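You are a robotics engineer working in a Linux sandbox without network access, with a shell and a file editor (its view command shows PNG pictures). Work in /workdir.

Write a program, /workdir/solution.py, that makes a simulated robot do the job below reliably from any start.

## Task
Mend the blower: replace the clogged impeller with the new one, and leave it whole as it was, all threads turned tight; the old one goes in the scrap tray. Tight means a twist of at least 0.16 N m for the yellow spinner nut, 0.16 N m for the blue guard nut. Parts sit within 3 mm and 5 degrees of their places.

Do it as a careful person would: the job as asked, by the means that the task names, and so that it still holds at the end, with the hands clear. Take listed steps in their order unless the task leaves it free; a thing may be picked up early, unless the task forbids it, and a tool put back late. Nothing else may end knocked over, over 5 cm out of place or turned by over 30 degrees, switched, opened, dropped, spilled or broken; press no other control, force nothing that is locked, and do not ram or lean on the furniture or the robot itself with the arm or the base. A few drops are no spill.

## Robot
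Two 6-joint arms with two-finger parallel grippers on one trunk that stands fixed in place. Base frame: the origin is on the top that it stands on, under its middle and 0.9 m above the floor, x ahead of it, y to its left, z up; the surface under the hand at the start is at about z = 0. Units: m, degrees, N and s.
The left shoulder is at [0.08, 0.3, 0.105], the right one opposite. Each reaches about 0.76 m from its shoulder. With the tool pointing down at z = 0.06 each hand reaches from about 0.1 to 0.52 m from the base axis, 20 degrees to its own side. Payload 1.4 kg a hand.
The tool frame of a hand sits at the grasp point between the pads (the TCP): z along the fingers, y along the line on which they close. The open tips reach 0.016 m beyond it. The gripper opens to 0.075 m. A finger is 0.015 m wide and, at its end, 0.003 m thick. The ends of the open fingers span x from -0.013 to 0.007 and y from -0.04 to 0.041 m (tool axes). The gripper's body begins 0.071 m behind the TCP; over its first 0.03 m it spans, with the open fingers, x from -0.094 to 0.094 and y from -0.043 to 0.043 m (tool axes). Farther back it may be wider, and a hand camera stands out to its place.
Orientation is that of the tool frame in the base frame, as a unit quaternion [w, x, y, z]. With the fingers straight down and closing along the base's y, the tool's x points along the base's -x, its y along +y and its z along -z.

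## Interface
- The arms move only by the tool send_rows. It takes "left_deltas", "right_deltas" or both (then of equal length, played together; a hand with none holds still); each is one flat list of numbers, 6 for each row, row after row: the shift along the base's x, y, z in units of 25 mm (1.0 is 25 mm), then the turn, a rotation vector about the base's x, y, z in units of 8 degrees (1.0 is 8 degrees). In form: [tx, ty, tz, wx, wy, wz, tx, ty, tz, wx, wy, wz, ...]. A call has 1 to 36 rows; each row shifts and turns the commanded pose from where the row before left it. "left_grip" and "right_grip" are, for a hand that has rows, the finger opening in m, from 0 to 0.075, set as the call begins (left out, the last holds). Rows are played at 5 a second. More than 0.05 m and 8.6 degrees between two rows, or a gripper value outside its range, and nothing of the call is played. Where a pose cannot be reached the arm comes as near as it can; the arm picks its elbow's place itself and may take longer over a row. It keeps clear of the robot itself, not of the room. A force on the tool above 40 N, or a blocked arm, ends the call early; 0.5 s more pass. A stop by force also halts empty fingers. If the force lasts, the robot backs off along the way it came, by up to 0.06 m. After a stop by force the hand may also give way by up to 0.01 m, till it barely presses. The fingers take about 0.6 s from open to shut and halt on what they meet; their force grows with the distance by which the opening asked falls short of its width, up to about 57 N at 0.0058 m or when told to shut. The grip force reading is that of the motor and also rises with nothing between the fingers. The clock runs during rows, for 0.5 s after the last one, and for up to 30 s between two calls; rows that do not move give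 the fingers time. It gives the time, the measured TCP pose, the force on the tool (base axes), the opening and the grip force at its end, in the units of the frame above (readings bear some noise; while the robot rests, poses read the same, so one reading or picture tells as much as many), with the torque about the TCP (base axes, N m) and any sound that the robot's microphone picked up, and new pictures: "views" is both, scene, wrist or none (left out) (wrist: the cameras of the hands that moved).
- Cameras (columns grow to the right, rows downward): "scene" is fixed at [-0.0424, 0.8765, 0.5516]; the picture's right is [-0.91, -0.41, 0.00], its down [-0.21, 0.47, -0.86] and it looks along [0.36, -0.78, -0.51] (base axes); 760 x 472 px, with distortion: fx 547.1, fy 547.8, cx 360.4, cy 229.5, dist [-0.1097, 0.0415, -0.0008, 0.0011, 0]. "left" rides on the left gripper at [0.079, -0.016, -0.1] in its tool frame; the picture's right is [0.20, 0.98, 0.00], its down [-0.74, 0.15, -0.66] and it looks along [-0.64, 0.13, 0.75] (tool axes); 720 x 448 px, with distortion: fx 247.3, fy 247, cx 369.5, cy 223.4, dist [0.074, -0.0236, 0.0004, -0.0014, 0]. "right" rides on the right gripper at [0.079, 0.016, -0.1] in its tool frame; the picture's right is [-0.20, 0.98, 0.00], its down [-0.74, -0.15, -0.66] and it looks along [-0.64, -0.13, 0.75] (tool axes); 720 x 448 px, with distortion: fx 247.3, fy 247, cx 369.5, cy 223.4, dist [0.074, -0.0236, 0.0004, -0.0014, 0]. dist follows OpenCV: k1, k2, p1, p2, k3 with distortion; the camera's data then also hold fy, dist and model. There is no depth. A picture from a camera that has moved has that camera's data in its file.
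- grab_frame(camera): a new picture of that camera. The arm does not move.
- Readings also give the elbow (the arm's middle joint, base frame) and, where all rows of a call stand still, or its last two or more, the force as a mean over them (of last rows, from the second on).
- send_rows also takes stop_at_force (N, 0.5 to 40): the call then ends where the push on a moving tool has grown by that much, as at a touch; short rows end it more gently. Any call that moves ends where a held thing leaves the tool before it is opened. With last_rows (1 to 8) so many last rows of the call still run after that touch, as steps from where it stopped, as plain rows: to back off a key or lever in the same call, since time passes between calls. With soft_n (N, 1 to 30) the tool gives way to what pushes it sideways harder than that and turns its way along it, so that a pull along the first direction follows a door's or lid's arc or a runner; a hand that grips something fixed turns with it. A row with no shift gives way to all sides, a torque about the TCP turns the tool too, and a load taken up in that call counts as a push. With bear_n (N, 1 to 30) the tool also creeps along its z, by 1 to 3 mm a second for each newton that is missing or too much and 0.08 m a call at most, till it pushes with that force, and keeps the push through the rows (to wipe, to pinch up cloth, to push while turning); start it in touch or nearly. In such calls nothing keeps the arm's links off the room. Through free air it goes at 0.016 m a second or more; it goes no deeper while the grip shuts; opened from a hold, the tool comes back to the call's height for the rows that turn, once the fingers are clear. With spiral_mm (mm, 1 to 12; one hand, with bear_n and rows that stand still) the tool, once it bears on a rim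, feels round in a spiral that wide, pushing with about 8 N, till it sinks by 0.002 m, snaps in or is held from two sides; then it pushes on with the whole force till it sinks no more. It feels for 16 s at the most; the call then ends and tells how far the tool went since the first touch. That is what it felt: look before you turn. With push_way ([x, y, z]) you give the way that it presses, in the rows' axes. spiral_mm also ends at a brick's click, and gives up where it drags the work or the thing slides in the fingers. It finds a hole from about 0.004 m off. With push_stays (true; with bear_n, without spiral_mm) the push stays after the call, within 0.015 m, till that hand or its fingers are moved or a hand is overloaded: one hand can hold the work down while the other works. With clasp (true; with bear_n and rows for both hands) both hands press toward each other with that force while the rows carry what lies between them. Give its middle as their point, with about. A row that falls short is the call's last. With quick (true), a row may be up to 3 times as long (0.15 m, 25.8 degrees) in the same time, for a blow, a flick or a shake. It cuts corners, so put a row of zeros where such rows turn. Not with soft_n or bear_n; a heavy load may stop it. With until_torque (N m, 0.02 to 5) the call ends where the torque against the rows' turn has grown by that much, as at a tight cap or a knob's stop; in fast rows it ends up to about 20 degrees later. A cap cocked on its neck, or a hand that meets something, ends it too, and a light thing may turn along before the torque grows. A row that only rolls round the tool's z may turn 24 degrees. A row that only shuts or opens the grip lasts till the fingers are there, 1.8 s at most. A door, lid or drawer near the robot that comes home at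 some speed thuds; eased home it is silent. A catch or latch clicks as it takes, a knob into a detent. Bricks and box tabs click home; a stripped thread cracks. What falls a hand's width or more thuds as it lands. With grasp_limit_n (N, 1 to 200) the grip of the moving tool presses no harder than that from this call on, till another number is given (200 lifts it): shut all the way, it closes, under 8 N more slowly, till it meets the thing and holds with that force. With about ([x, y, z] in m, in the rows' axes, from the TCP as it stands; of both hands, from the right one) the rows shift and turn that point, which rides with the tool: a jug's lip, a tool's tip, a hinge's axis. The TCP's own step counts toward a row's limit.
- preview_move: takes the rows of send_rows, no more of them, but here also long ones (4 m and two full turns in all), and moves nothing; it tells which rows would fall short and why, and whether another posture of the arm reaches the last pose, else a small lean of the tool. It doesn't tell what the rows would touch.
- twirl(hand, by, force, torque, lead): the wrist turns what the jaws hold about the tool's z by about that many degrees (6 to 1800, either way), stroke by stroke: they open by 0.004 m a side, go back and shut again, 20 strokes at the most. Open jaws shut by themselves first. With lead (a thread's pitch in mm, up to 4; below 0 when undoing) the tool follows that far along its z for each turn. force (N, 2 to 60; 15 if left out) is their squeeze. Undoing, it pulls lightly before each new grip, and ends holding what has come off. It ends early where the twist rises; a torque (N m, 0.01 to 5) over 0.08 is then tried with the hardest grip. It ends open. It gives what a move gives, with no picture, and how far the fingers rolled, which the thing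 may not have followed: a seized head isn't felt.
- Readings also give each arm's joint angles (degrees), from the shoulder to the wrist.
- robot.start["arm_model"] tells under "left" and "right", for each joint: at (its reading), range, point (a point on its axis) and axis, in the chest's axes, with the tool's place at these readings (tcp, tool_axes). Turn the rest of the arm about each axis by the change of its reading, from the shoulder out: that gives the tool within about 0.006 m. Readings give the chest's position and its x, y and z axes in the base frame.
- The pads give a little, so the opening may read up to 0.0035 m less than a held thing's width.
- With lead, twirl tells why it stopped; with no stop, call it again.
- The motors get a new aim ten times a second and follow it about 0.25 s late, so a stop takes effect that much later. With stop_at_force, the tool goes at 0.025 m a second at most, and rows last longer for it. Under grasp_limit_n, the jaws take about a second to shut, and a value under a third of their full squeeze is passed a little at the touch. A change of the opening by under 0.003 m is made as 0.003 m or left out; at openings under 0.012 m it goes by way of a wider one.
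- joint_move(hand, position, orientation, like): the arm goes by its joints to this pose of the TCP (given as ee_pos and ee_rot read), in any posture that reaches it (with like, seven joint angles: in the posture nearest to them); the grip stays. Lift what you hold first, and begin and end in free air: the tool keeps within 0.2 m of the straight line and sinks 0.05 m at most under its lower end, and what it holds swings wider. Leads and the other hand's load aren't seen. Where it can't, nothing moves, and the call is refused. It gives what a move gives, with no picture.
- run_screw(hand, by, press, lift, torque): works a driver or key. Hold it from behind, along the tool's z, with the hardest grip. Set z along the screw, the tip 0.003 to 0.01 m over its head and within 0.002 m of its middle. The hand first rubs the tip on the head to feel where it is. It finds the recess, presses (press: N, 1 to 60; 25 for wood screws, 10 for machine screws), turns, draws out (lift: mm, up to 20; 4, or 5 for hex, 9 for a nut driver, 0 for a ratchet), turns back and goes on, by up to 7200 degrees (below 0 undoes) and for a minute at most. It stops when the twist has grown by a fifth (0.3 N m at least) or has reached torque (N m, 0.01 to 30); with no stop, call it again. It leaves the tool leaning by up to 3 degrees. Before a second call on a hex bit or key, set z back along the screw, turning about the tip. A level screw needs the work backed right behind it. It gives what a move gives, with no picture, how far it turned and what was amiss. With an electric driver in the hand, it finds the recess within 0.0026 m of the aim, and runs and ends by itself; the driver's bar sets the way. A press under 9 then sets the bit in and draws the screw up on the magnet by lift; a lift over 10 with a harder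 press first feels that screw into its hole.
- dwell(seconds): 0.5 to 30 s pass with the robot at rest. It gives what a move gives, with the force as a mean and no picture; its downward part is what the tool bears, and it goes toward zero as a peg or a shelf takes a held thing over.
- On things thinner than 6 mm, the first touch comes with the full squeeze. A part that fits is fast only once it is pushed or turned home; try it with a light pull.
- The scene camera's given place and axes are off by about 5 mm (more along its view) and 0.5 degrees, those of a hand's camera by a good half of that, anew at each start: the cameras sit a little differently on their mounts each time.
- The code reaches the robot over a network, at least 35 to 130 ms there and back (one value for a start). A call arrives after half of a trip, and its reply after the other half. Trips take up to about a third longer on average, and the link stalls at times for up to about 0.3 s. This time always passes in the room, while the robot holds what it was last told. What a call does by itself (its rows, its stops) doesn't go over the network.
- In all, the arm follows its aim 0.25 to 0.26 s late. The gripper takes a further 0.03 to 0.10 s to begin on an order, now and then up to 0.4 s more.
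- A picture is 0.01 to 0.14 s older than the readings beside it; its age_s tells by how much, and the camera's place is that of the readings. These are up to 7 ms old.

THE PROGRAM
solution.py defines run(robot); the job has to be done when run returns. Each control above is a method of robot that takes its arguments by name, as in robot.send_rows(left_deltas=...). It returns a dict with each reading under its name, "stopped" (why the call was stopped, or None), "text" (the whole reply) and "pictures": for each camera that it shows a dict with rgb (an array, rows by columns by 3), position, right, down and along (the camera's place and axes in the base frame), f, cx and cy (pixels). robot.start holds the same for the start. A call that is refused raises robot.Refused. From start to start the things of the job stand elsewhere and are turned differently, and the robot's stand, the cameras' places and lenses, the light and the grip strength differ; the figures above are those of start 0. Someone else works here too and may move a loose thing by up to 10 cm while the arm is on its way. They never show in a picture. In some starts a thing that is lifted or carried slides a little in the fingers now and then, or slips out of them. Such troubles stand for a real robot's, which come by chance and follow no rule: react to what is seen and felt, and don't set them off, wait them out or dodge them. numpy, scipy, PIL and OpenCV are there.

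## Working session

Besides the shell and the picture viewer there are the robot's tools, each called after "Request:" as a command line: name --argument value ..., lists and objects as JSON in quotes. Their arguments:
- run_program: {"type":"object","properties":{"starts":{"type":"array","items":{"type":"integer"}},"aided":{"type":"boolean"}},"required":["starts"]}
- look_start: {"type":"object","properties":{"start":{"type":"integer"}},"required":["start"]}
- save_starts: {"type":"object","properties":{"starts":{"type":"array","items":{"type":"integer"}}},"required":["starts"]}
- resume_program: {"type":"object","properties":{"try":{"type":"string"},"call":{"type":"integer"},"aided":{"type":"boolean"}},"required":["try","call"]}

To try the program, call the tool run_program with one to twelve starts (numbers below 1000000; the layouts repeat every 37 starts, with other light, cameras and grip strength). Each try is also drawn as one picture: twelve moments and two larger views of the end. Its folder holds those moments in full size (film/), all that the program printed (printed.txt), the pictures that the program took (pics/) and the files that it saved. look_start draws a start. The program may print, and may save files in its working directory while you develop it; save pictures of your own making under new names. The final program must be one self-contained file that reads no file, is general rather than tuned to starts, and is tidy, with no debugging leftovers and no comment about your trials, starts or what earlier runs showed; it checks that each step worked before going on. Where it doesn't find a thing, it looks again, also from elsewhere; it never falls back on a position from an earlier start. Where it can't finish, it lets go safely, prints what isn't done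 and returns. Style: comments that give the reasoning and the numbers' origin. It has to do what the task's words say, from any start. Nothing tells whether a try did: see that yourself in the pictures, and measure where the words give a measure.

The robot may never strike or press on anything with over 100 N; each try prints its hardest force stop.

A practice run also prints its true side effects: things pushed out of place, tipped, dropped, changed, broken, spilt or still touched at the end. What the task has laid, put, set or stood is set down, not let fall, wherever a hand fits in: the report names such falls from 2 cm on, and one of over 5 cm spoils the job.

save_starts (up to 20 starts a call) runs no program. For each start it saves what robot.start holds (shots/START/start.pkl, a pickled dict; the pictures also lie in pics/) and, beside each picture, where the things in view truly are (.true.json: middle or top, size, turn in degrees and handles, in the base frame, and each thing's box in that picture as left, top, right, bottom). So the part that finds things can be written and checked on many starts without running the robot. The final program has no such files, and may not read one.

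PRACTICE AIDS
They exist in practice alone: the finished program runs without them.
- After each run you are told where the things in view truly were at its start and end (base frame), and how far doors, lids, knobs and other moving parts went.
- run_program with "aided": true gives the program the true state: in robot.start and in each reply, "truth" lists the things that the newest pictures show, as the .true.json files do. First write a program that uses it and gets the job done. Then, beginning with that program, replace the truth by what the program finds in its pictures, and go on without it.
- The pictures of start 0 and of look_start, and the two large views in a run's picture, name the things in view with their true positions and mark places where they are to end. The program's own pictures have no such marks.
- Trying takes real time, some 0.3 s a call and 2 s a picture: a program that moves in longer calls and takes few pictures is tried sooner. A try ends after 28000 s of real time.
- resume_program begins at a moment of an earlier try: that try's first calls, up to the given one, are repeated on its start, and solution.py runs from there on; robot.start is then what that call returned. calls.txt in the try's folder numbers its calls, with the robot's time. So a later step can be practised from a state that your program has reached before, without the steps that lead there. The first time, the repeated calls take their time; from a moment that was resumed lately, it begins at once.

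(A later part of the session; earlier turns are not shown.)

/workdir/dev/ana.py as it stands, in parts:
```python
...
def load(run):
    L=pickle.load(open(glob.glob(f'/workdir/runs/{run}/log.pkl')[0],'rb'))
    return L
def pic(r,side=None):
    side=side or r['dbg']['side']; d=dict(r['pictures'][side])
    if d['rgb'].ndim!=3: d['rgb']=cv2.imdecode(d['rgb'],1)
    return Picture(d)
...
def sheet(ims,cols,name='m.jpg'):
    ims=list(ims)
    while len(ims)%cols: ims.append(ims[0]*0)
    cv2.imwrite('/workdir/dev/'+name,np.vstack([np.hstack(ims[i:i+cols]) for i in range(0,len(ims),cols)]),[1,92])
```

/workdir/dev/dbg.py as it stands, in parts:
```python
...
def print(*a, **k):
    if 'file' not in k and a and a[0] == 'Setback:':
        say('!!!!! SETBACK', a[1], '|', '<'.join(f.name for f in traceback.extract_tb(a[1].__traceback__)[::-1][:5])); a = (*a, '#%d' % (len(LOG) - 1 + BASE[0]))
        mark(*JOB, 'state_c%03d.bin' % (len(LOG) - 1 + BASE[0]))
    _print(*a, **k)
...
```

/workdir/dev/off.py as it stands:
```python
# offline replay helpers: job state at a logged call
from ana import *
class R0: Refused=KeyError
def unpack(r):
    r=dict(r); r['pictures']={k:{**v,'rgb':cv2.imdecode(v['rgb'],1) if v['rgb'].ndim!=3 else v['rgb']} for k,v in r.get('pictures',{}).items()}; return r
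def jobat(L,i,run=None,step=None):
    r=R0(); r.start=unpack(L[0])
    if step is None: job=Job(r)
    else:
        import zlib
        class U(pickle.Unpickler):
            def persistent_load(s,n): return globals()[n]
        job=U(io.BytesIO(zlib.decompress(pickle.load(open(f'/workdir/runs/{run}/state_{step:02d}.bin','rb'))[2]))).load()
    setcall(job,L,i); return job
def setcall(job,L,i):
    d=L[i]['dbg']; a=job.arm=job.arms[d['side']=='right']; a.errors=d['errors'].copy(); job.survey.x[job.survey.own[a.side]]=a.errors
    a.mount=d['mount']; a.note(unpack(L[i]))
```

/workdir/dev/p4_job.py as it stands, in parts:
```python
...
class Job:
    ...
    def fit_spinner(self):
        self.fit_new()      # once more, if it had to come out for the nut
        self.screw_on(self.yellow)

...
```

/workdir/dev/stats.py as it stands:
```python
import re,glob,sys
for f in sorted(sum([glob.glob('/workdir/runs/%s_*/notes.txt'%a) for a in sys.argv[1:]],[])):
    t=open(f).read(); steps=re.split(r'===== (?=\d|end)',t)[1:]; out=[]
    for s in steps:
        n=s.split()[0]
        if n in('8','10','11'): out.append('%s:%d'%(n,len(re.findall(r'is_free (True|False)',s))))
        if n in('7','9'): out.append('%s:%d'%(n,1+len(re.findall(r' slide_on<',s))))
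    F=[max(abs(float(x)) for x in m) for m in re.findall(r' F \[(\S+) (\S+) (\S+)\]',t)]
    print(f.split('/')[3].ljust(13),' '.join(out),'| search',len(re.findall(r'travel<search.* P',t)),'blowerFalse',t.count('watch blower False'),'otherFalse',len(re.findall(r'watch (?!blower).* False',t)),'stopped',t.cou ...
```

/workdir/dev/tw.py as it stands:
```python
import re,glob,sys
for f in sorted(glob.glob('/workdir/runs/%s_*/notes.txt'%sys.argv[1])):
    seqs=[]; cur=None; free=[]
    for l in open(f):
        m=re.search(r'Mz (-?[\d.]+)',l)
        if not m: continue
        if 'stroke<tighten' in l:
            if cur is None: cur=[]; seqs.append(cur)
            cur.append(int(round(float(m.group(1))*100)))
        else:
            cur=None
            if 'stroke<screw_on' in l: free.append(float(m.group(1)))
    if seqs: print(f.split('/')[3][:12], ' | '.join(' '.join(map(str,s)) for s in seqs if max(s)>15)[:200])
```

```bash
cd /workdir/dev; python3 tw.py 036; python3 stats.py 036 | cut -c1-220; cat sh.py | head -30; ls ../runs/036_start332/ ../runs/036_start332/film | head -40
```

```text
036_start297 12 11 16 11 21 -3 13 18 31 37 33 39 39 54 | 5 12 16 16 22 28 30 35 41 45 | 12 14 19 31 17 26 24 28 17 3 26 35 37 40 47
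036_start299 6 12 16 19 26 28 34 42 45 | 12 5 17 13 16 22 33 41 41 | 8 9 15 17 22 27 30 33 35 34 44 49
036_start300 10 12 23 22 21 29 33 36 49 | 4 10 12 18 20 23 30 38 42 47 | 6 9 17 16 25 27 28 34 39 45
036_start302 5 9 26 20 21 27 30 35 33 24 40 45 | 11 19 18 22 18 23 26 35 38 27 33 45 49 | 9 9 13 18 22 23 27 35 38 46
036_start306 6 14 13 21 17 23 31 38 32 17 32 53 | 10 8 13 10 22 26 23 26 47 49 | 13 15 16 29 21 25 40 33 46 42
036_start311 16 18 10 23 25 22 | 31 28 32 51 | 9 14 19 24 26 31 38 41 48 | 7 12 17 16 21 25 29 32 37 37 44
036_start316 10 11 15 18 23 31 30 34 43 48 | 9 10 11 20 20 14 17 33 31 39 39 55 | 10 14 19 20 24 34 25 27 39 40 48
036_start320 13 21 21 30 39 47 | 10 9 15 21 19 36 19 17 7 -2 21 20 35 40 45 | 16 15 11 20 22 26 18 29 38 43
036_start323 4 13 18 22 25 25 35 40 42 | 2 17 15 21 21 5 27 23 39 41 47 | 12 20 40 42
036_start328 11 11 24 20 22 34 37 31 59 | 10 9 14 18 25 26 27 34 42 49 | 5 10 18 17 20 28 30 30 31 50
036_start330 11 19 16 16 20 28 39 37 46 | 11 12 12 18 25 28 30 34 47 | 9 3 11 23 22 22 24 29 28 39 38 45
036_start332 10 20 15 24 30 32 39 46 | 11 8 13 13 18 32 33 42 36 50 | 12 14 21 18 24 27 30 36 39 44
036_start297  7:1 8:1 9:1 10:1 11:1 | search 0 blowerFalse 0 otherFalse 0 stopped 0 Fmax 14 setb 0
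036_start299  7:1 8:1 9:2 10:1 11:1 | search 8 blowerFalse 9 otherFalse 0 stopped 0 Fmax 14 setb 0
036_start300  7:1 8:1 9:1 10:2 11:1 | search 0 blowerFalse 1 otherFalse 0 stopped 0 Fmax 15 setb 0
036_start302  7:1 8:1 9:1 10:2 11:1 | search 0 blowerFalse 1 otherFalse 0 stopped 0 Fmax 16 setb 0
036_start306  7:1 8:1 9:2 10:1 11:1 | search 0 blowerFalse 1 otherFalse 0 stopped 0 Fmax 18 setb 0
036_start311  7:1 8:1 9:1 10:1 11:1 | search 1 blowerFalse 1 otherFalse 1 stopped 0 Fmax 13 setb 0
036_start316  7:1 8:1 9:1 10:1 11:1 | search 4 blowerFalse 1 otherFalse 2 stopped 2 Fmax 11 setb 2
036_start320  7:1 8:1 9:1 10:1 11:1 | search 0 blowerFalse 1 otherFalse 0 stopped 0 Fmax 11 setb 0
036_start323  7:1 8:1 9:1 10:1 11:1 | search 0 blowerFalse 0 otherFalse 0 stopped 0 Fmax 13 setb 0
036_start328  7:1 8:1 9:1 10:1 11:1 | search 0 blowerFalse 0 otherFalse 0 stopped 0 Fmax 12 setb 0
036_start330  7:1 8:1 9:1 10:1 11:2 | search 0 blowerFalse 1 otherFalse 0 stopped 0 Fmax 18 setb 0
036_start332  7:1 8:1 9:1 10:1 11:1 | search 3 blowerFalse 1 otherFalse 0 stopped 4 Fmax 14 setb 4
# sh.py run:i,j,k run:i ...  -> m.jpg
from off import *
ims=[]
for a in sys.argv[1:]:
    run,idx=a.split(':'); L=load(run)
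    for i in map(int,idx.split(',')):
        while not L[i]['pictures'] or L[i]['dbg']['side'] not in L[i]['pictures']: i+=1
        p=pic(L[i]); im=cv2.resize(p.rgb[...,::-1],None,fx=.66,fy=.66,interpolation=cv2.INTER_AREA)[:230]; cv2.putText(im,f'{run[-2:]} {i}',(5,20),0,.6,(0,0,255),2); ims.append(im)
sheet(ims,3)
../runs/036_start332/:
calls.txt
film
film.png
log.pkl
notes.txt
pics
printed.txt
solution.py
state_00.bin
state_01.bin
state_02.bin
state_03.bin
state_04.bin
state_05.bin
state_06.bin
state_07.bin
state_08.bin
state_09.bin
state_10.bin
state_11.bin
state_12.bin
state_c204.bin
state_c348.bin
state_c361.bin
state_c380.bin

../runs/036_start332/film:
00_0s.png
01_47s.png
02_94s.png
03_137s.png
04_190s.png
05_269s.png
06_412s.png
07_572s.png
08_707s.png
09_827s.png
10_1025s.png
11_1172s.png
```

View /workdir/runs/036_start332/film.png

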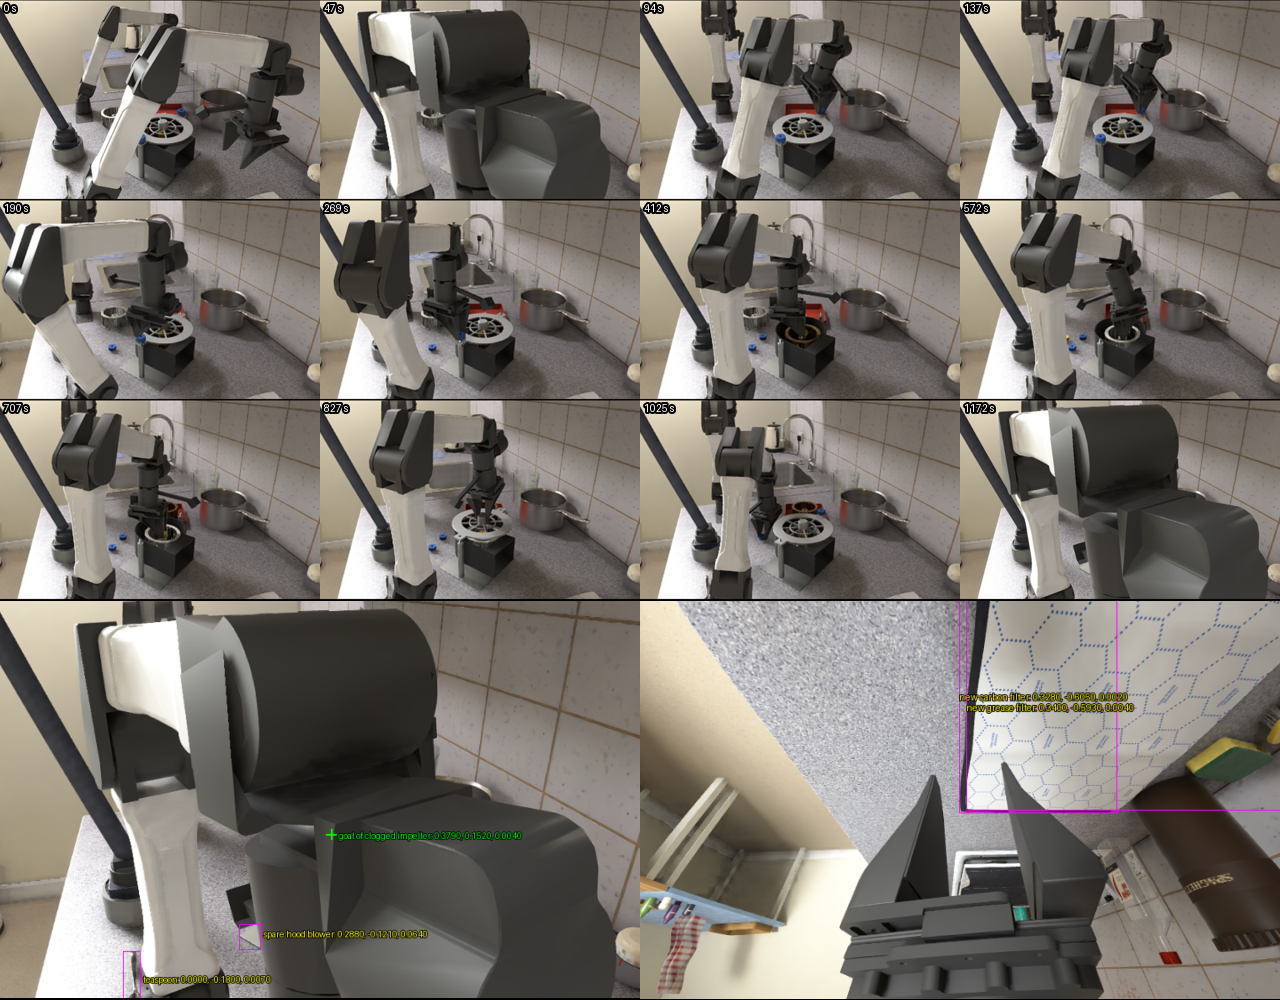

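```bash
cd /workdir/dev; cat > fin.py <<'E'
# fin.py RUN ... : wrist pictures after the release of each tightened nut
from off import *
ims=[]
for run in sys.argv[1:]:
    L=load(run)
    idx=[i for i,r in enumerate(L) if r['pictures'] and 'let_go' in str(r['dbg'].get('stack',r['dbg'])) and 'screw_on' in str(r['dbg'].get('stack',r['dbg']))]
    print(run,idx)
    for i in idx[-3:]:
        p=pic(L[i]); im=cv2.resize(p.rgb[...,::-1],None,fx=.66,fy=.66,interpolation=cv2.INTER_AREA)[:230].copy(); cv2.putText(im,f'{run[-3:]} {i}',(5,20),0,.6,(0,0,255),2); ims.append(im)
sheet(ims,3)
E
python3 - <<'E'
from off import *
L=load('036_start332'); print(L[300]['dbg'].keys(), str(L[300]['dbg'])[:300])
E
cat n.sh; W=170 ./n.sh 036_start332 345 392 170
```

```text
dict_keys(['side', 'q', 'sent', 'aim', 'bias', 'errors', 'mount', 'pose', 'tcp', 'held', 'load']) {'side': 'right', 'q': array([ 32.54,  -1.48, 109.1 ,  70.68,  88.9 , 111.32]), 'sent': array([[-0.19,  0.98,  0.01,  0.28],
       [ 0.98,  0.19,  0.04, -0.11],
       [ 0.03,  0.02, -1.  ,  0.11],
       [ 0.  ,  0.  ,  0.  ,  1.  ]]), 'aim': array([ 32.44,  -1.36, 108.63,  71.06,  88.65, 111.42])
#!/bin/bash
# n.sh run from to [width]  : compact notes between call numbers
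awk -v a=$2 -v b=$3 '/^#/{n=substr($1,2)+0; if(n>=a&&n<=b) print}' /workdir/runs/$1/notes.txt | grep -v -E "${X:-watch blower|obs ok}" | sed -E 's/ t=[0-9]+//; s/ miss / m/; s/  +/ /g' | cut -c1-${4:-150}
#345 settle<approach r [37.8 -528.1 18.5] y-96 l5 m[-0.0 0.2 -0.4 0.1 0.1 0.0] F [0.1 1.8 0.4] Mz -0.03 w42.5 
#346 pick<take r [37.6 -528.5 18.6] y-96 l5 m[-0.2 -0.2 -0.3 0.1 0.1 0.0] F [0.0 0.1 0.1] Mz 0.00 w26.5 
#347 lift<pick r [36.5 -527.9 43.4] y-96 l5 m[-1.3 0.5 -0.5 0.1 0.2 -0.0] F [0.2 -0.5 -2.0] Mz -0.03 w26.5 P 
#347 held share 0.80 n 183 [-1.0 1.6 0.2 -0.7 -0.7 -0.0] to seat [-247.4 -418.0 -88.4 -1.3 -0.3 -136.6] tilt 1.0 
#348 travel<line_up r [36.6 -527.7 198.5] y-96 l12 m[0.1 0.2 -1.5 0.0 0.1 -0.0] F [0.4 -2.3 1.4] Mz -0.01 w0.0 stopped in row 6 (right hand): the held thing left the tool
#348 !!!!! SETBACK the guard left the fingers | check_load<send<line<travel<line_up
#349 back_off<<module> r [36.7 -527.7 198.4] y-96 l12 m[-0.5 -0.5 -0.1 -0.0 0.3 -0.0] F [0.0 -0.4 0.4] Mz -0.01 w42.1 
#350 back_off<<module> r [35.4 -529.0 200.3] y-96 l13 m[-1.3 -1.3 0.3 -0.1 0.4 -0.0] F [0.4 1.4 -1.7] Mz 0.00 w42.1 
#351 travel<search r [33.8 -529.6 199.9] y-96 l13 m[-1.6 -0.7 -0.1 -0.1 0.4 -0.0] F [0.5 -0.1 -0.8] Mz -0.02 w42.1 P 
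#351 astray guard [36.0 -528.3 2.2 1.1 11.8] 230.41 
#351 watch guard True 
#352 travel<inspect r [33.8 -529.4 82.8] y-96 l0 m[-2.2 -1.1 0.6 -0.1 0.4 -0.2] F [0.1 -0.7 1.1] Mz -0.01 w42.1 P 
#352 astray guard [37.9 -528.5 2.7 1.0 12.6] 245.41 
#353 travel<pick_up r [37.1 -528.9 79.9] y-96 l1 m[-1.1 -0.4 0.1 0.0 0.4 0.1] F [0.0 1.7 -0.2] Mz 0.02 w42.1 P 
#353 astray guard [37.2 -528.4 3.0 1.2 11.0] 236.59 
#353 watch guard True 
#353 astray follow True [37.2 -528.4 3.0 1.2 11.0] 
#354 pick_up<retrieve r [37.6 -528.9 79.8] y-96 l1 m[0.2 -0.6 -0.2 -0.0 0.2 -0.0] F [0.0 0.2 -0.1] Mz 0.02 w42.1 
#355 creep<pick_up r [37.6 -529.7 41.7] y-96 l1 m[0.1 -1.4 -0.2 -0.0 0.2 -0.0] F [-0.2 0.0 1.0] Mz -0.01 w42.1 
#356 spot_astray<watch r [36.9 -529.4 41.7] y-96 l1 m[-0.6 -1.1 -0.3 -0.0 0.3 -0.0] F [-0.2 0.2 0.6] Mz 0.00 w42.1 P 
#356 astray guard [37.4 -529.0 2.7 1.1 12.4] 202.87 
#356 watch guard True 
#356 astray follow True [37.4 -529.0 2.7 1.1 12.4] 
#357 pick_up<retrieve r [37.6 -529.6 41.6] y-96 l1 m[-0.1 -0.7 -0.1 -0.0 0.2 -0.0] F [-0.1 0.9 0.0] Mz -0.01 w42.1 
#358 creep<pick_up r [37.5 -530.6 26.3] y-96 l1 m[-0.2 -1.6 0.6 -0.0 0.2 -0.0] F [0.6 0.1 1.6] Mz -0.03 w42.1 
#359 pick_up<retrieve r [37.8 -530.1 20.5] y-96 l1 m[0.1 -1.2 0.8 -0.0 0.2 0.1] F [0.1 0.5 2.2] Mz 0.07 w42.1 
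#360 pick_up<retrieve r [37.3 -530.0 20.4] y-96 l1 m[-0.4 -1.1 0.7 -0.0 0.2 0.1] F [0.2 -0.9 2.5] Mz -0.03 w26.5 
#361 lift<pick_up r [36.4 -529.9 43.2] y-96 l1 m[-1.3 -1.0 -1.5 -0.1 0.3 -0.0] F [0.1 -0.3 -1.2] Mz -0.02 w0.0 P stopped in row 3 (right hand): the held thing left the to
#361 !!!!! SETBACK the guard left the fingers | check_load<send<line<lift<pick_up
#362 back_off<<module> r [37.1 -530.2 43.3] y-96 l1 m[0.1 -0.8 0.1 -0.0 -0.0 0.1] F [0.1 0.3 0.0] Mz 0.00 w42.5 
#363 back_off<<module> r [37.6 -530.7 200.6] y-96 l13 m[0.5 -0.4 0.6 -0.0 0.1 -0.0] F [0.3 1.5 -1.2] Mz -0.02 w42.5 
#364 travel<search r [36.7 -531.5 200.5] y-96 l13 m[-0.9 -0.9 0.5 -0.1 0.4 0.0] F [0.5 0.4 -0.5] Mz -0.01 w42.5 P 
#364 astray guard [35.9 -528.9 2.3 1.0 12.9] 244.28 
#364 watch guard True 
#365 travel<inspect r [34.8 -528.3 82.4] y-96 l0 m[-1.1 0.6 0.0 0.2 0.3 -0.1] F [-0.9 -0.7 0.3] Mz 0.01 w42.5 P 
#365 astray guard [37.2 -529.0 2.7 1.0 12.7] 243.29 
#366 travel<pick_up r [36.3 -528.4 79.2] y-96 l1 m[-1.2 0.5 -0.4 0.2 -0.2 0.2] F [-1.0 -1.3 0.4] Mz 0.02 w42.5 P 
#366 astray guard [37.3 -529.0 3.1 1.1 11.0] 240.18 
#366 watch guard True 
#366 astray follow True [37.3 -529.0 3.1 1.1 11.0] 
#367 pick_up<retrieve r [38.0 -529.5 80.1] y-96 l1 m[0.4 -0.5 -0.0 0.1 -0.3 0.1] F [0.6 0.6 -0.3] Mz 0.00 w42.5 
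#368 creep<pick_up r [37.5 -529.1 43.8] y-96 l1 m[-0.1 -0.1 1.8 0.1 -0.3 0.1] F [-0.3 0.3 0.1] Mz 0.00 w42.5 
#369 spot_astray<watch r [37.0 -529.0 43.6] y-96 l1 m[-0.6 -0.0 1.5 0.1 -0.2 0.0] F [-0.2 0.0 0.8] Mz 0.02 w42.5 P 
#369 astray guard [36.9 -529.6 2.7 1.1 15.2] 207.02 
#369 watch guard True 
#369 astray follow True [36.9 -529.6 2.7 1.1 15.2] 
#370 pick_up<retrieve r [37.2 -529.9 42.7] y-96 l1 m[0.1 -0.4 1.1 0.1 -0.3 0.1] F [-0.2 0.9 -0.9] Mz 0.00 w42.5 
#371 settle<pick_up r [36.8 -529.4 41.5] y-96 l1 m[-0.4 0.1 -0.1 -0.1 0.1 0.1] F [0.1 -0.5 -0.1] Mz 0.03 w42.5 
#372 creep<pick_up r [37.6 -529.7 26.5] y-96 l1 m[0.4 -0.1 0.8 -0.2 0.2 0.1] F [-0.2 -0.6 1.2] Mz 0.01 w42.5 
#373 pick_up<retrieve r [37.4 -529.9 19.9] y-96 l1 m[0.3 -0.4 0.2 -0.2 0.2 0.1] F [-0.3 -0.5 1.0] Mz 0.01 w42.5 
#374 pick_up<retrieve r [37.6 -529.8 20.1] y-96 l1 m[0.4 -0.3 0.4 -0.2 0.0 0.1] F [0.0 0.4 0.0] Mz 0.00 w26.5 
#375 lift<pick_up r [36.4 -529.6 43.1] y-96 l1 m[-0.7 -0.0 -1.6 -0.3 0.2 -0.0] F [0.2 0.4 -1.8] Mz -0.03 w26.5 P 
#375 held share 0.80 n 175 [-0.4 -0.2 -0.3 0.3 -0.2 -0.1] to seat [-247.5 -419.5 -89.8 -1.6 -0.4 -141.9] tilt 1.2 
#376 travel<free_spot r [36.7 -530.5 198.8] y-96 l13 m[0.2 -0.9 -1.2 0.2 0.2 0.1] F [0.5 0.6 -2.0] Mz 0.01 w26.5 
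#377 travel<free_spot r [-2.5 -494.5 198.8] y-107 l15 m[-2.0 0.6 -1.2 0.2 0.2 0.1] F [0.0 -1.1 -1.1] Mz 0.02 w26.5 P 
#378 travel<park r [-1.9 -495.3 57.4] y-107 l0 m[-1.4 -0.2 0.5 -0.4 0.2 -0.2] F [-1.6 -1.4 3.3] Mz -0.02 w26.5 P 
#378 held share 0.60 n 136 [14.9 2.7 -13.3 -1.1 8.4 0.3] to seat [-285.6 -385.2 -75.5 -0.4 -0.4 -153.5] tilt 0.4 
#379 put_down<park r [0.3 -494.7 48.0] y-107 l0 m[0.7 0.5 21.1 -0.2 -0.1 -0.3] F [1.5 3.1 -0.2] Mz -0.01 w26.5 stopped in row 2 (right hand): the force on the tool change
#380 lower<put_down r [-0.4 -494.6 47.5] y-108 l0 m[-0.7 0.1 1.5 0.1 0.1 -0.1] F [0.6 -0.6 7.6] Mz -0.01 w26.5 
#380 !!!!! SETBACK the guard did not come to rest where it should | put_down<park<retrieve<attempt
#381 back_off<<module> r [-0.9 -496.1 200.2] y-108 l15 m[-0.4 -1.6 0.2 0.3 0.0 -0.0] F [0.1 0.4 -2.1] Mz -0.01 w26.5 
#382 travel<line_up r [285.6 -110.8 200.8] y46 l12 m[1.0 -0.6 0.8 -0.1 0.0 0.2] F [1.2 2.0 1.5] Mz -0.01 w26.5 
#383 travel<line_up r [285.7 -109.9 171.5] y46 l7 m[1.1 0.2 1.7 -0.2 0.1 0.2] F [-2.4 -2.3 -3.0] Mz 0.04 w26.5 
#384 settle<line_up r [284.1 -110.0 169.5] y46 l7 m[-0.5 0.1 -0.3 -0.2 0.2 0.3] F [2.7 0.9 1.5] Mz 0.00 w26.5 
#385 observe<watch r [283.9 -109.4 169.2] y46 l7 m[-0.7 0.7 -0.6 -0.1 0.1 0.3] F [1.6 0.7 0.4] Mz 0.01 w26.5 P 
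#385 held share 0.73 n 167 [24.3 5.6 -24.5 -2.5 14.3 0.4] to seat [-0.9 -0.7 37.1 -5.7 4.7 -0.3] tilt 7.4 
#386 travel<line_up r [282.1 -111.1 149.4] y47 l14 m[-1.5 -0.8 -0.9 -0.2 0.2 -0.1] F [1.8 1.9 0.8] Mz -0.01 w26.5 
#387 settle<line_up r [283.0 -111.4 150.0] y47 l14 m[-0.6 -1.1 -0.3 -0.2 0.1 -0.1] F [-0.8 -1.5 -0.9] Mz -0.03 w26.5 
#388 settle<line_up r [283.1 -111.1 150.4] y47 l15 m[-0.4 -0.7 0.1 0.0 -0.1 0.1] F [-2.2 -1.2 -3.3] Mz 0.00 w26.5 
#389 observe<watch r [282.9 -109.9 151.0] y47 l15 m[-0.7 0.4 0.8 0.3 -0.3 0.1] F [-0.8 -0.7 -1.7] Mz 0.00 w26.5 P 
#389 held share 0.78 n 179 [-0.0 0.1 -0.1 -0.0 0.0 0.0] to seat [-1.5 0.4 18.8 0.3 -0.3 0.1] tilt 0.4 
#390 travel<line_up r [283.6 -110.2 149.1] y47 l15 m[-0.9 -0.1 0.8 -0.0 -0.2 0.1] F [1.3 1.5 0.3] Mz 0.01 w26.5 
#391 settle<line_up r [284.6 -110.6 148.0] y47 l15 m[0.1 -0.5 -0.3 0.0 -0.2 -0.0] F [-0.8 0.3 -0.1] Mz 0.01 w26.5 
#392 observe<watch r [284.5 -110.0 148.1] y47 l15 m[-0.0 0.2 -0.2 0.2 -0.3 -0.0] F [-0.1 0.1 -0.6] Mz -0.02 w26.5 P 
#392 held share 0.80 n 183 [0.0 0.1 -0.1 -0.0 0.0 0.0] to seat [-0.4 0.6 15.9 0.2 -0.3 0.1] tilt 0.4 
```

```bash
cd /workdir/dev; python3 sh.py 036_start332:375,377,378,385,389,392; grep -n "held share" dbg.py
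```

```text
(no output)
```

View /workdir/dev/m.jpg

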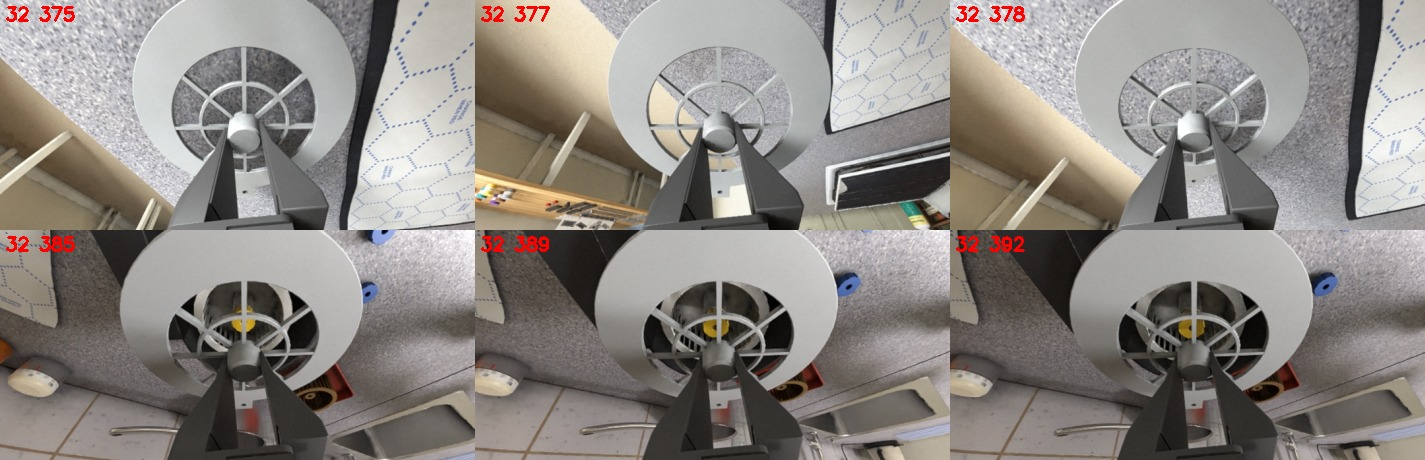

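```bash
cd /workdir/dev; for r in 330 299 320 332 316; do echo -n "036_start$r:"; grep -E '^#[0-9]+ let_go<screw_on.* P' ../runs/036_start$r/notes.txt | sed -E 's/^#([0-9]+).*/\1/' | paste -sd, ; done > /tmp/a.txt; cat /tmp/a.txt; python3 sh.py $(cat /tmp/a.txt)
```

```text
036_start330:
036_start299:
036_start320:
036_start332:
036_start316:Traceback (most recent call last):
  File "/workdir/dev/sh.py", line 6, in <module>
    for i in map(int,idx.split(',')):
             ~~~^^^^^^^^^^^^^^^^^^^^
ValueError: invalid literal for int() with base 10: ''
```

View /workdir/dev/m.jpg

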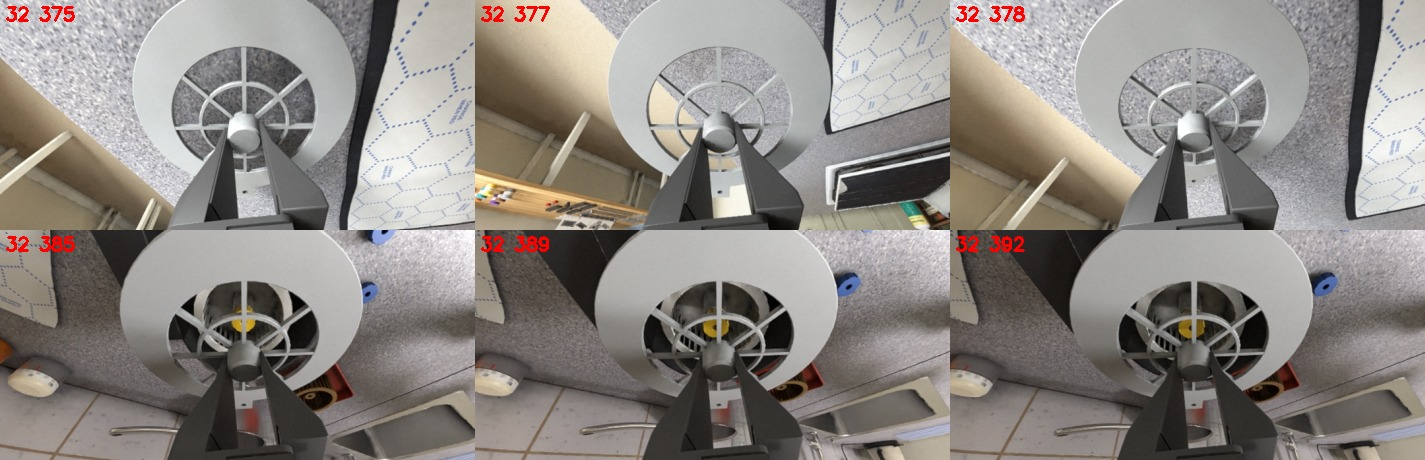

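```bash
cd /workdir/dev; for r in 330 299 320 332 316; do echo -n "036_start$r:"; grep -a -E '^#[0-9]+ let_go<screw_on.*w[0-9.]+ P' ../runs/036_start$r/notes.txt | sed -E 's/^#([0-9]+).*/\1/' | paste -sd, ; done > /tmp/a.txt; cat /tmp/a.txt; tail -5 ../runs/036_start330/notes.txt | cut -c1-200
```

```text
036_start330:
036_start299:
036_start320:
036_start332:
036_start316:
#558 t=1125 let_go<screw_on r [184.5 -251.1 153.4] y-24 l21 miss [1.4 -0.2 -0.9 -0.2 -0.5 0.8] F [-0.7 -0.3 -2.4] Mz 0.04 w42.2  
#559 t=1126 let_go<screw_on r [181.9 -250.7 192.2] y-23 l32 miss [-1.2 0.2 -2.2 0.0 0.0 0.8] F [-0.2 -1.3 -1.7] Mz -0.01 w42.2 P 
#559 t=1126 ===== 12 take the hands clear
#560 t=1129 travel<rest r [126.5 -551.5 201.0] y-74 l15 miss [-0.9 -0.3 1.0 -0.1 0.2 0.5] F [0.3 0.3 0.5] Mz -0.06 w42.2  
#560 t=1129 ===== end
```

```bash
cd /workdir/dev; for r in 330 299 320 332 316; do echo -n "036_start$r:"; grep -a -E '^#[0-9]+ t=[0-9]+ let_go<screw_on.*w[0-9.]+ P' ../runs/036_start$r/notes.txt | sed -E 's/^#([0-9]+).*/\1/' | paste -sd, ; done > /tmp/a.txt; cat /tmp/a.txt; python3 sh.py $(cat /tmp/a.txt)
```

```text
036_start330:340,447,559
036_start299:335,458,531
036_start320:341,467,540
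036_start332:338,482,552
036_start316:312,558,624
```

View /workdir/dev/m.jpg

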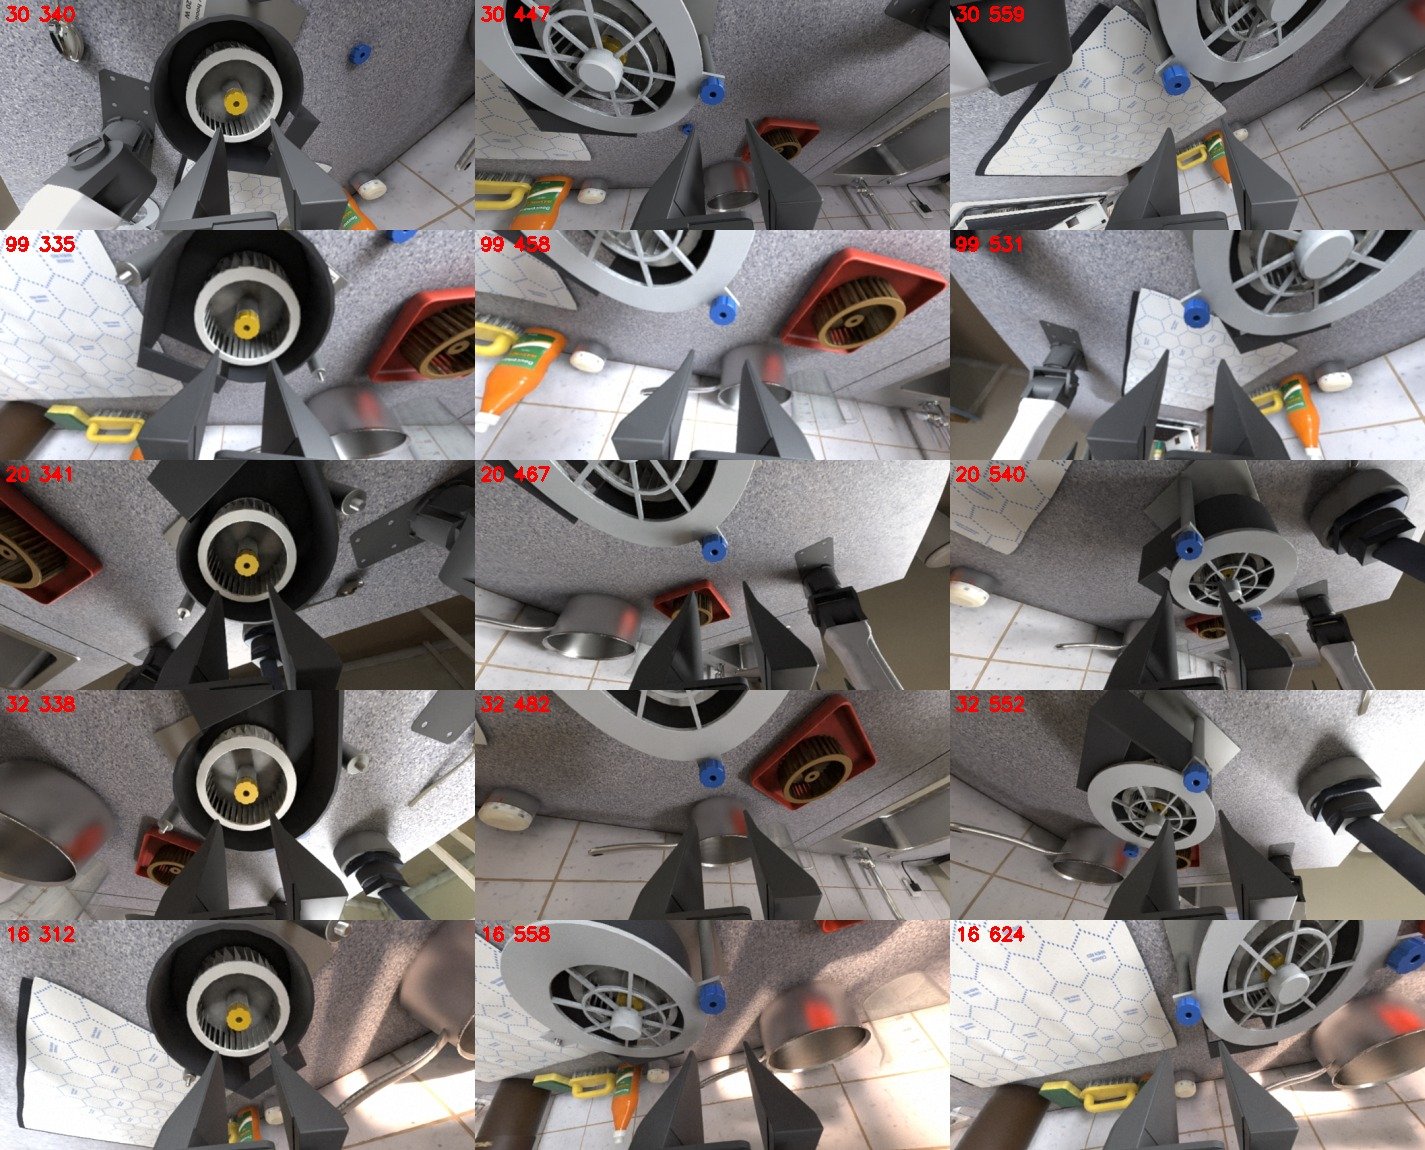

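```bash
cd /workdir/dev; X=zzzz ./n.sh 036_start299 0 22 130; python3 sh.py 036_start299:3,5,7,8,9,10,11,12,13
```

```text
#0 ===== 0 find the blower
#1 get_bearings<<module> l [398.2 298.2 199.4] y0 l15 m[0.7 0.8 -0.6 -0.0 -0.0 0.1] F [1.5 -0.5 0.4] Mz 0.03 w74.9 P 
#1 fingers True share 0.86 n 81 [-3.1 -0.3 3.1 -0.1 0.3 0.1] err [0.0 0.0 0.0 0.0 0.0 0.0 0.0 0.0 0.0 -3.0 -0.3 3.0 -0.1 0.3 0.1]
#2 get_bearings<<module> r [399.6 -298.7 200.2] y-0 l15 m[1.5 -0.7 0.2 0.0 0.1 0.0] F [2.8 -0.1 1.4] Mz -0.04 w74.9 P 
#2 fingers True share 0.86 n 81 [1.4 1.2 1.3 -0.1 0.0 -0.0] err [0.0 0.0 0.0 0.0 0.0 0.0 0.0 0.0 0.0 1.4 1.2 1.2 -0.1 0.0 -0.0]
#3 travel<get_bearings l [323.0 203.3 199.8] y-89 l13 m[-0.2 -1.2 -0.2 -0.2 -0.2 0.1] F [1.0 -0.1 0.5] Mz 0.02 w74.9 P 
#3 fingers False share 0.71 n 67 [-0.1 -0.2 0.1 -0.0 -0.0 -0.1] err [0.0 0.0 0.0 0.0 0.0 0.0 0.0 0.0 0.0 -3.0 -0.3 3.0 -0.1 0.3 0.
#3 spot blower None 0.00 
#3 watch blower False 
#4 travel<rest l [127.0 550.6 200.2] y75 l12 m[-0.4 -0.8 0.2 -0.1 -0.0 -0.3] F [-0.4 -0.6 -1.5] Mz 0.01 w74.9 
#5 travel<get_bearings r [324.4 -203.3 200.0] y89 l13 m[1.2 0.8 0.0 0.1 -0.1 -0.3] F [1.2 0.7 1.3] Mz 0.03 w74.9 P 
#5 fingers True share 0.89 n 84 [0.2 -0.0 0.1 -0.0 -0.1 -0.0] err [0.0 0.0 0.0 0.0 0.0 0.0 0.0 0.0 0.0 1.5 1.2 1.3 -0.1 -0.0 -0.0]
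#5 spot blower None 0.00 
#5 watch blower False 
#6 travel<search r [324.4 -203.1 199.6] y20 l13 m[-0.0 0.2 -0.4 -0.1 -0.2 0.1] F [-0.5 -0.3 -0.4] Mz 0.03 w42.1 P 
#6 spot blower None 0.00 
#6 watch blower False 
#7 travel<search r [326.0 -202.8 199.8] y99 l12 m[1.6 0.4 -0.2 0.0 0.1 -0.3] F [-0.8 0.0 -1.2] Mz -0.02 w42.1 P 
#7 spot blower None 0.00 
#7 watch blower False 
#8 travel<search r [324.6 -202.5 198.9] y-59 l12 m[0.2 0.8 -1.1 0.0 0.1 0.2] F [1.1 -0.2 0.4] Mz 0.04 w42.1 P 
#8 spot blower None 0.00 
#8 watch blower False 
#9 travel<search r [324.6 -204.7 200.3] y89 l13 m[1.4 -0.7 0.3 0.1 -0.2 -0.1] F [-1.7 -1.4 -0.3] Mz -0.01 w42.1 P 
#9 spot blower None 0.00 
#9 watch blower False 
#10 travel<search r [336.2 -348.7 199.9] y-89 l13 m[0.4 -0.2 -0.1 -0.1 -0.0 0.4] F [-0.7 0.1 -2.1] Mz -0.01 w42.1 P 
#10 spot blower None 0.00 
#10 watch blower False 
#11 travel<search r [178.7 -552.5 199.3] y-144 l13 m[0.2 1.1 -0.7 -0.1 -0.0 0.1] F [0.0 -0.2 -1.3] Mz -0.02 w42.1 P 
#11 spot blower None 0.00 
#11 watch blower False 
#12 travel<search r [156.3 -563.4 199.6] y9 l12 m[0.5 -0.5 -0.3 0.1 -0.1 -0.1] F [-0.5 -0.3 -0.5] Mz 0.01 w42.1 P 
#12 spot blower None 0.00 
#12 watch blower False 
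#13 travel<search r [221.6 -70.4 200.6] y90 l12 m[0.9 0.1 0.6 -0.2 0.0 0.3] F [-0.5 -1.5 -2.0] Mz 0.01 w42.1 P 
#13 spot blower [324.4 143.1 -123.1] 135.00 
#13 obs ok share 0.80 n 135 [5.3 -9.9 -0.0 1.9 1.0 -0.0] [334.4 148.0 -122.9 0.0]
#13 watch blower True 
#14 travel<rest r [127.0 -551.5 200.6] y-75 l13 m[-0.4 -0.6 0.6 -0.1 0.3 0.2] F [1.0 0.7 -0.5] Mz 0.00 w42.1 
#15 travel<rest r [126.8 -551.5 200.6] y-75 l13 m[-0.6 -0.5 0.6 -0.1 0.3 0.2] F [0.2 -0.3 0.8] Mz 0.00 w42.1 
#16 travel<get_bearings l [333.5 148.5 184.5] y-109 l7 m[-1.0 0.5 -0.5 0.1 0.1 0.2] F [0.6 -0.5 -0.2] Mz -0.02 w74.9 P 
#16 fingers True share 0.87 n 82 [-0.1 -0.2 -0.2 -0.0 0.1 -0.0] err [0.0 0.0 0.0 0.0 0.0 0.0 0.0 0.0 0.0 -3.1 -0.4 2.8 -0.1 0.4 0.
#16 obs ok share 0.77 n 266 [3.6 -12.6 1.9 4.2 0.2 2.5] [335.4 141.2 -123.7 0.0]
#17 travel<get_bearings l [369.3 121.3 185.7] y-30 l17 m[-0.7 0.0 0.7 0.1 -0.1 -0.2] F [-1.9 0.5 -1.1] Mz -0.03 w74.9 P 
#17 fingers True share 0.91 n 86 [-0.2 0.0 -0.0 0.0 0.1 0.0] err [-0.3 -0.4 -1.0 -2.9 0.6 1.3 1.0 1.8 1.4 -3.1 -0.5 2.8 -0.1 0.4 0
#17 obs ok share 0.72 n 214 [0.6 -1.1 -0.1 -0.2 0.5 -0.3] [336.5 141.8 -123.9 0.0]
#18 travel<get_bearings l [320.3 152.7 184.6] y-30 l13 m[1.1 0.9 -0.4 0.0 -0.4 -0.2] F [1.5 -0.3 1.0] Mz -0.04 w74.9 P 
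#18 fingers True share 0.84 n 79 [-0.3 -0.1 -0.0 -0.0 0.0 0.0] err [-0.3 -0.6 -1.5 -1.9 0.7 0.8 0.9 1.5 1.6 -3.1 -0.6 2.8 -0.2 0.4
#18 obs ok share 0.73 n 286 [0.3 -0.0 -0.1 -0.0 0.0 -0.2] [336.5 142.1 -123.9 0.0]
#19 travel<get_bearings l [320.9 153.4 199.3] y-30 l15 m[0.7 0.6 -0.7 0.1 -0.0 0.1] F [0.6 -0.7 -1.1] Mz 0.03 w74.9 
#20 travel<get_bearings l [336.5 142.9 183.9] y50 l13 m[-0.0 0.9 -1.1 -0.1 -0.1 -0.1] F [-0.7 -0.9 0.4] Mz 0.00 w74.9 P 
#20 fingers True share 0.86 n 81 [-0.1 0.0 0.0 0.0 0.1 -0.0] err [-0.3 -0.7 -1.5 -1.9 0.7 0.7 0.9 1.4 1.7 -3.1 -0.7 2.8 -0.2 0.4 0
#20 obs ok share 0.82 n 275 [1.2 -0.7 -0.3 -0.1 0.4 0.0] [337.4 142.4 -124.1 0.0]
#20 ===== 1 find the new impeller and the scrap tray
#21 travel<look_round l [337.3 143.1 198.5] y49 l15 m[0.5 0.1 -1.5 0.2 0.2 -0.0] F [-3.2 -0.7 -2.9] Mz 0.01 w74.9 
#22 travel<look_round l [335.0 350.8 201.2] y89 l15 m[-0.8 2.0 1.2 0.2 -0.0 0.0] F [2.0 0.6 2.4] Mz 0.01 w74.9 P 
#22 spot new impeller [229.9 394.5 0.0] 130.00 
#22 spot scrap tray [429.0 441.0 -0.0] 0.78 
```

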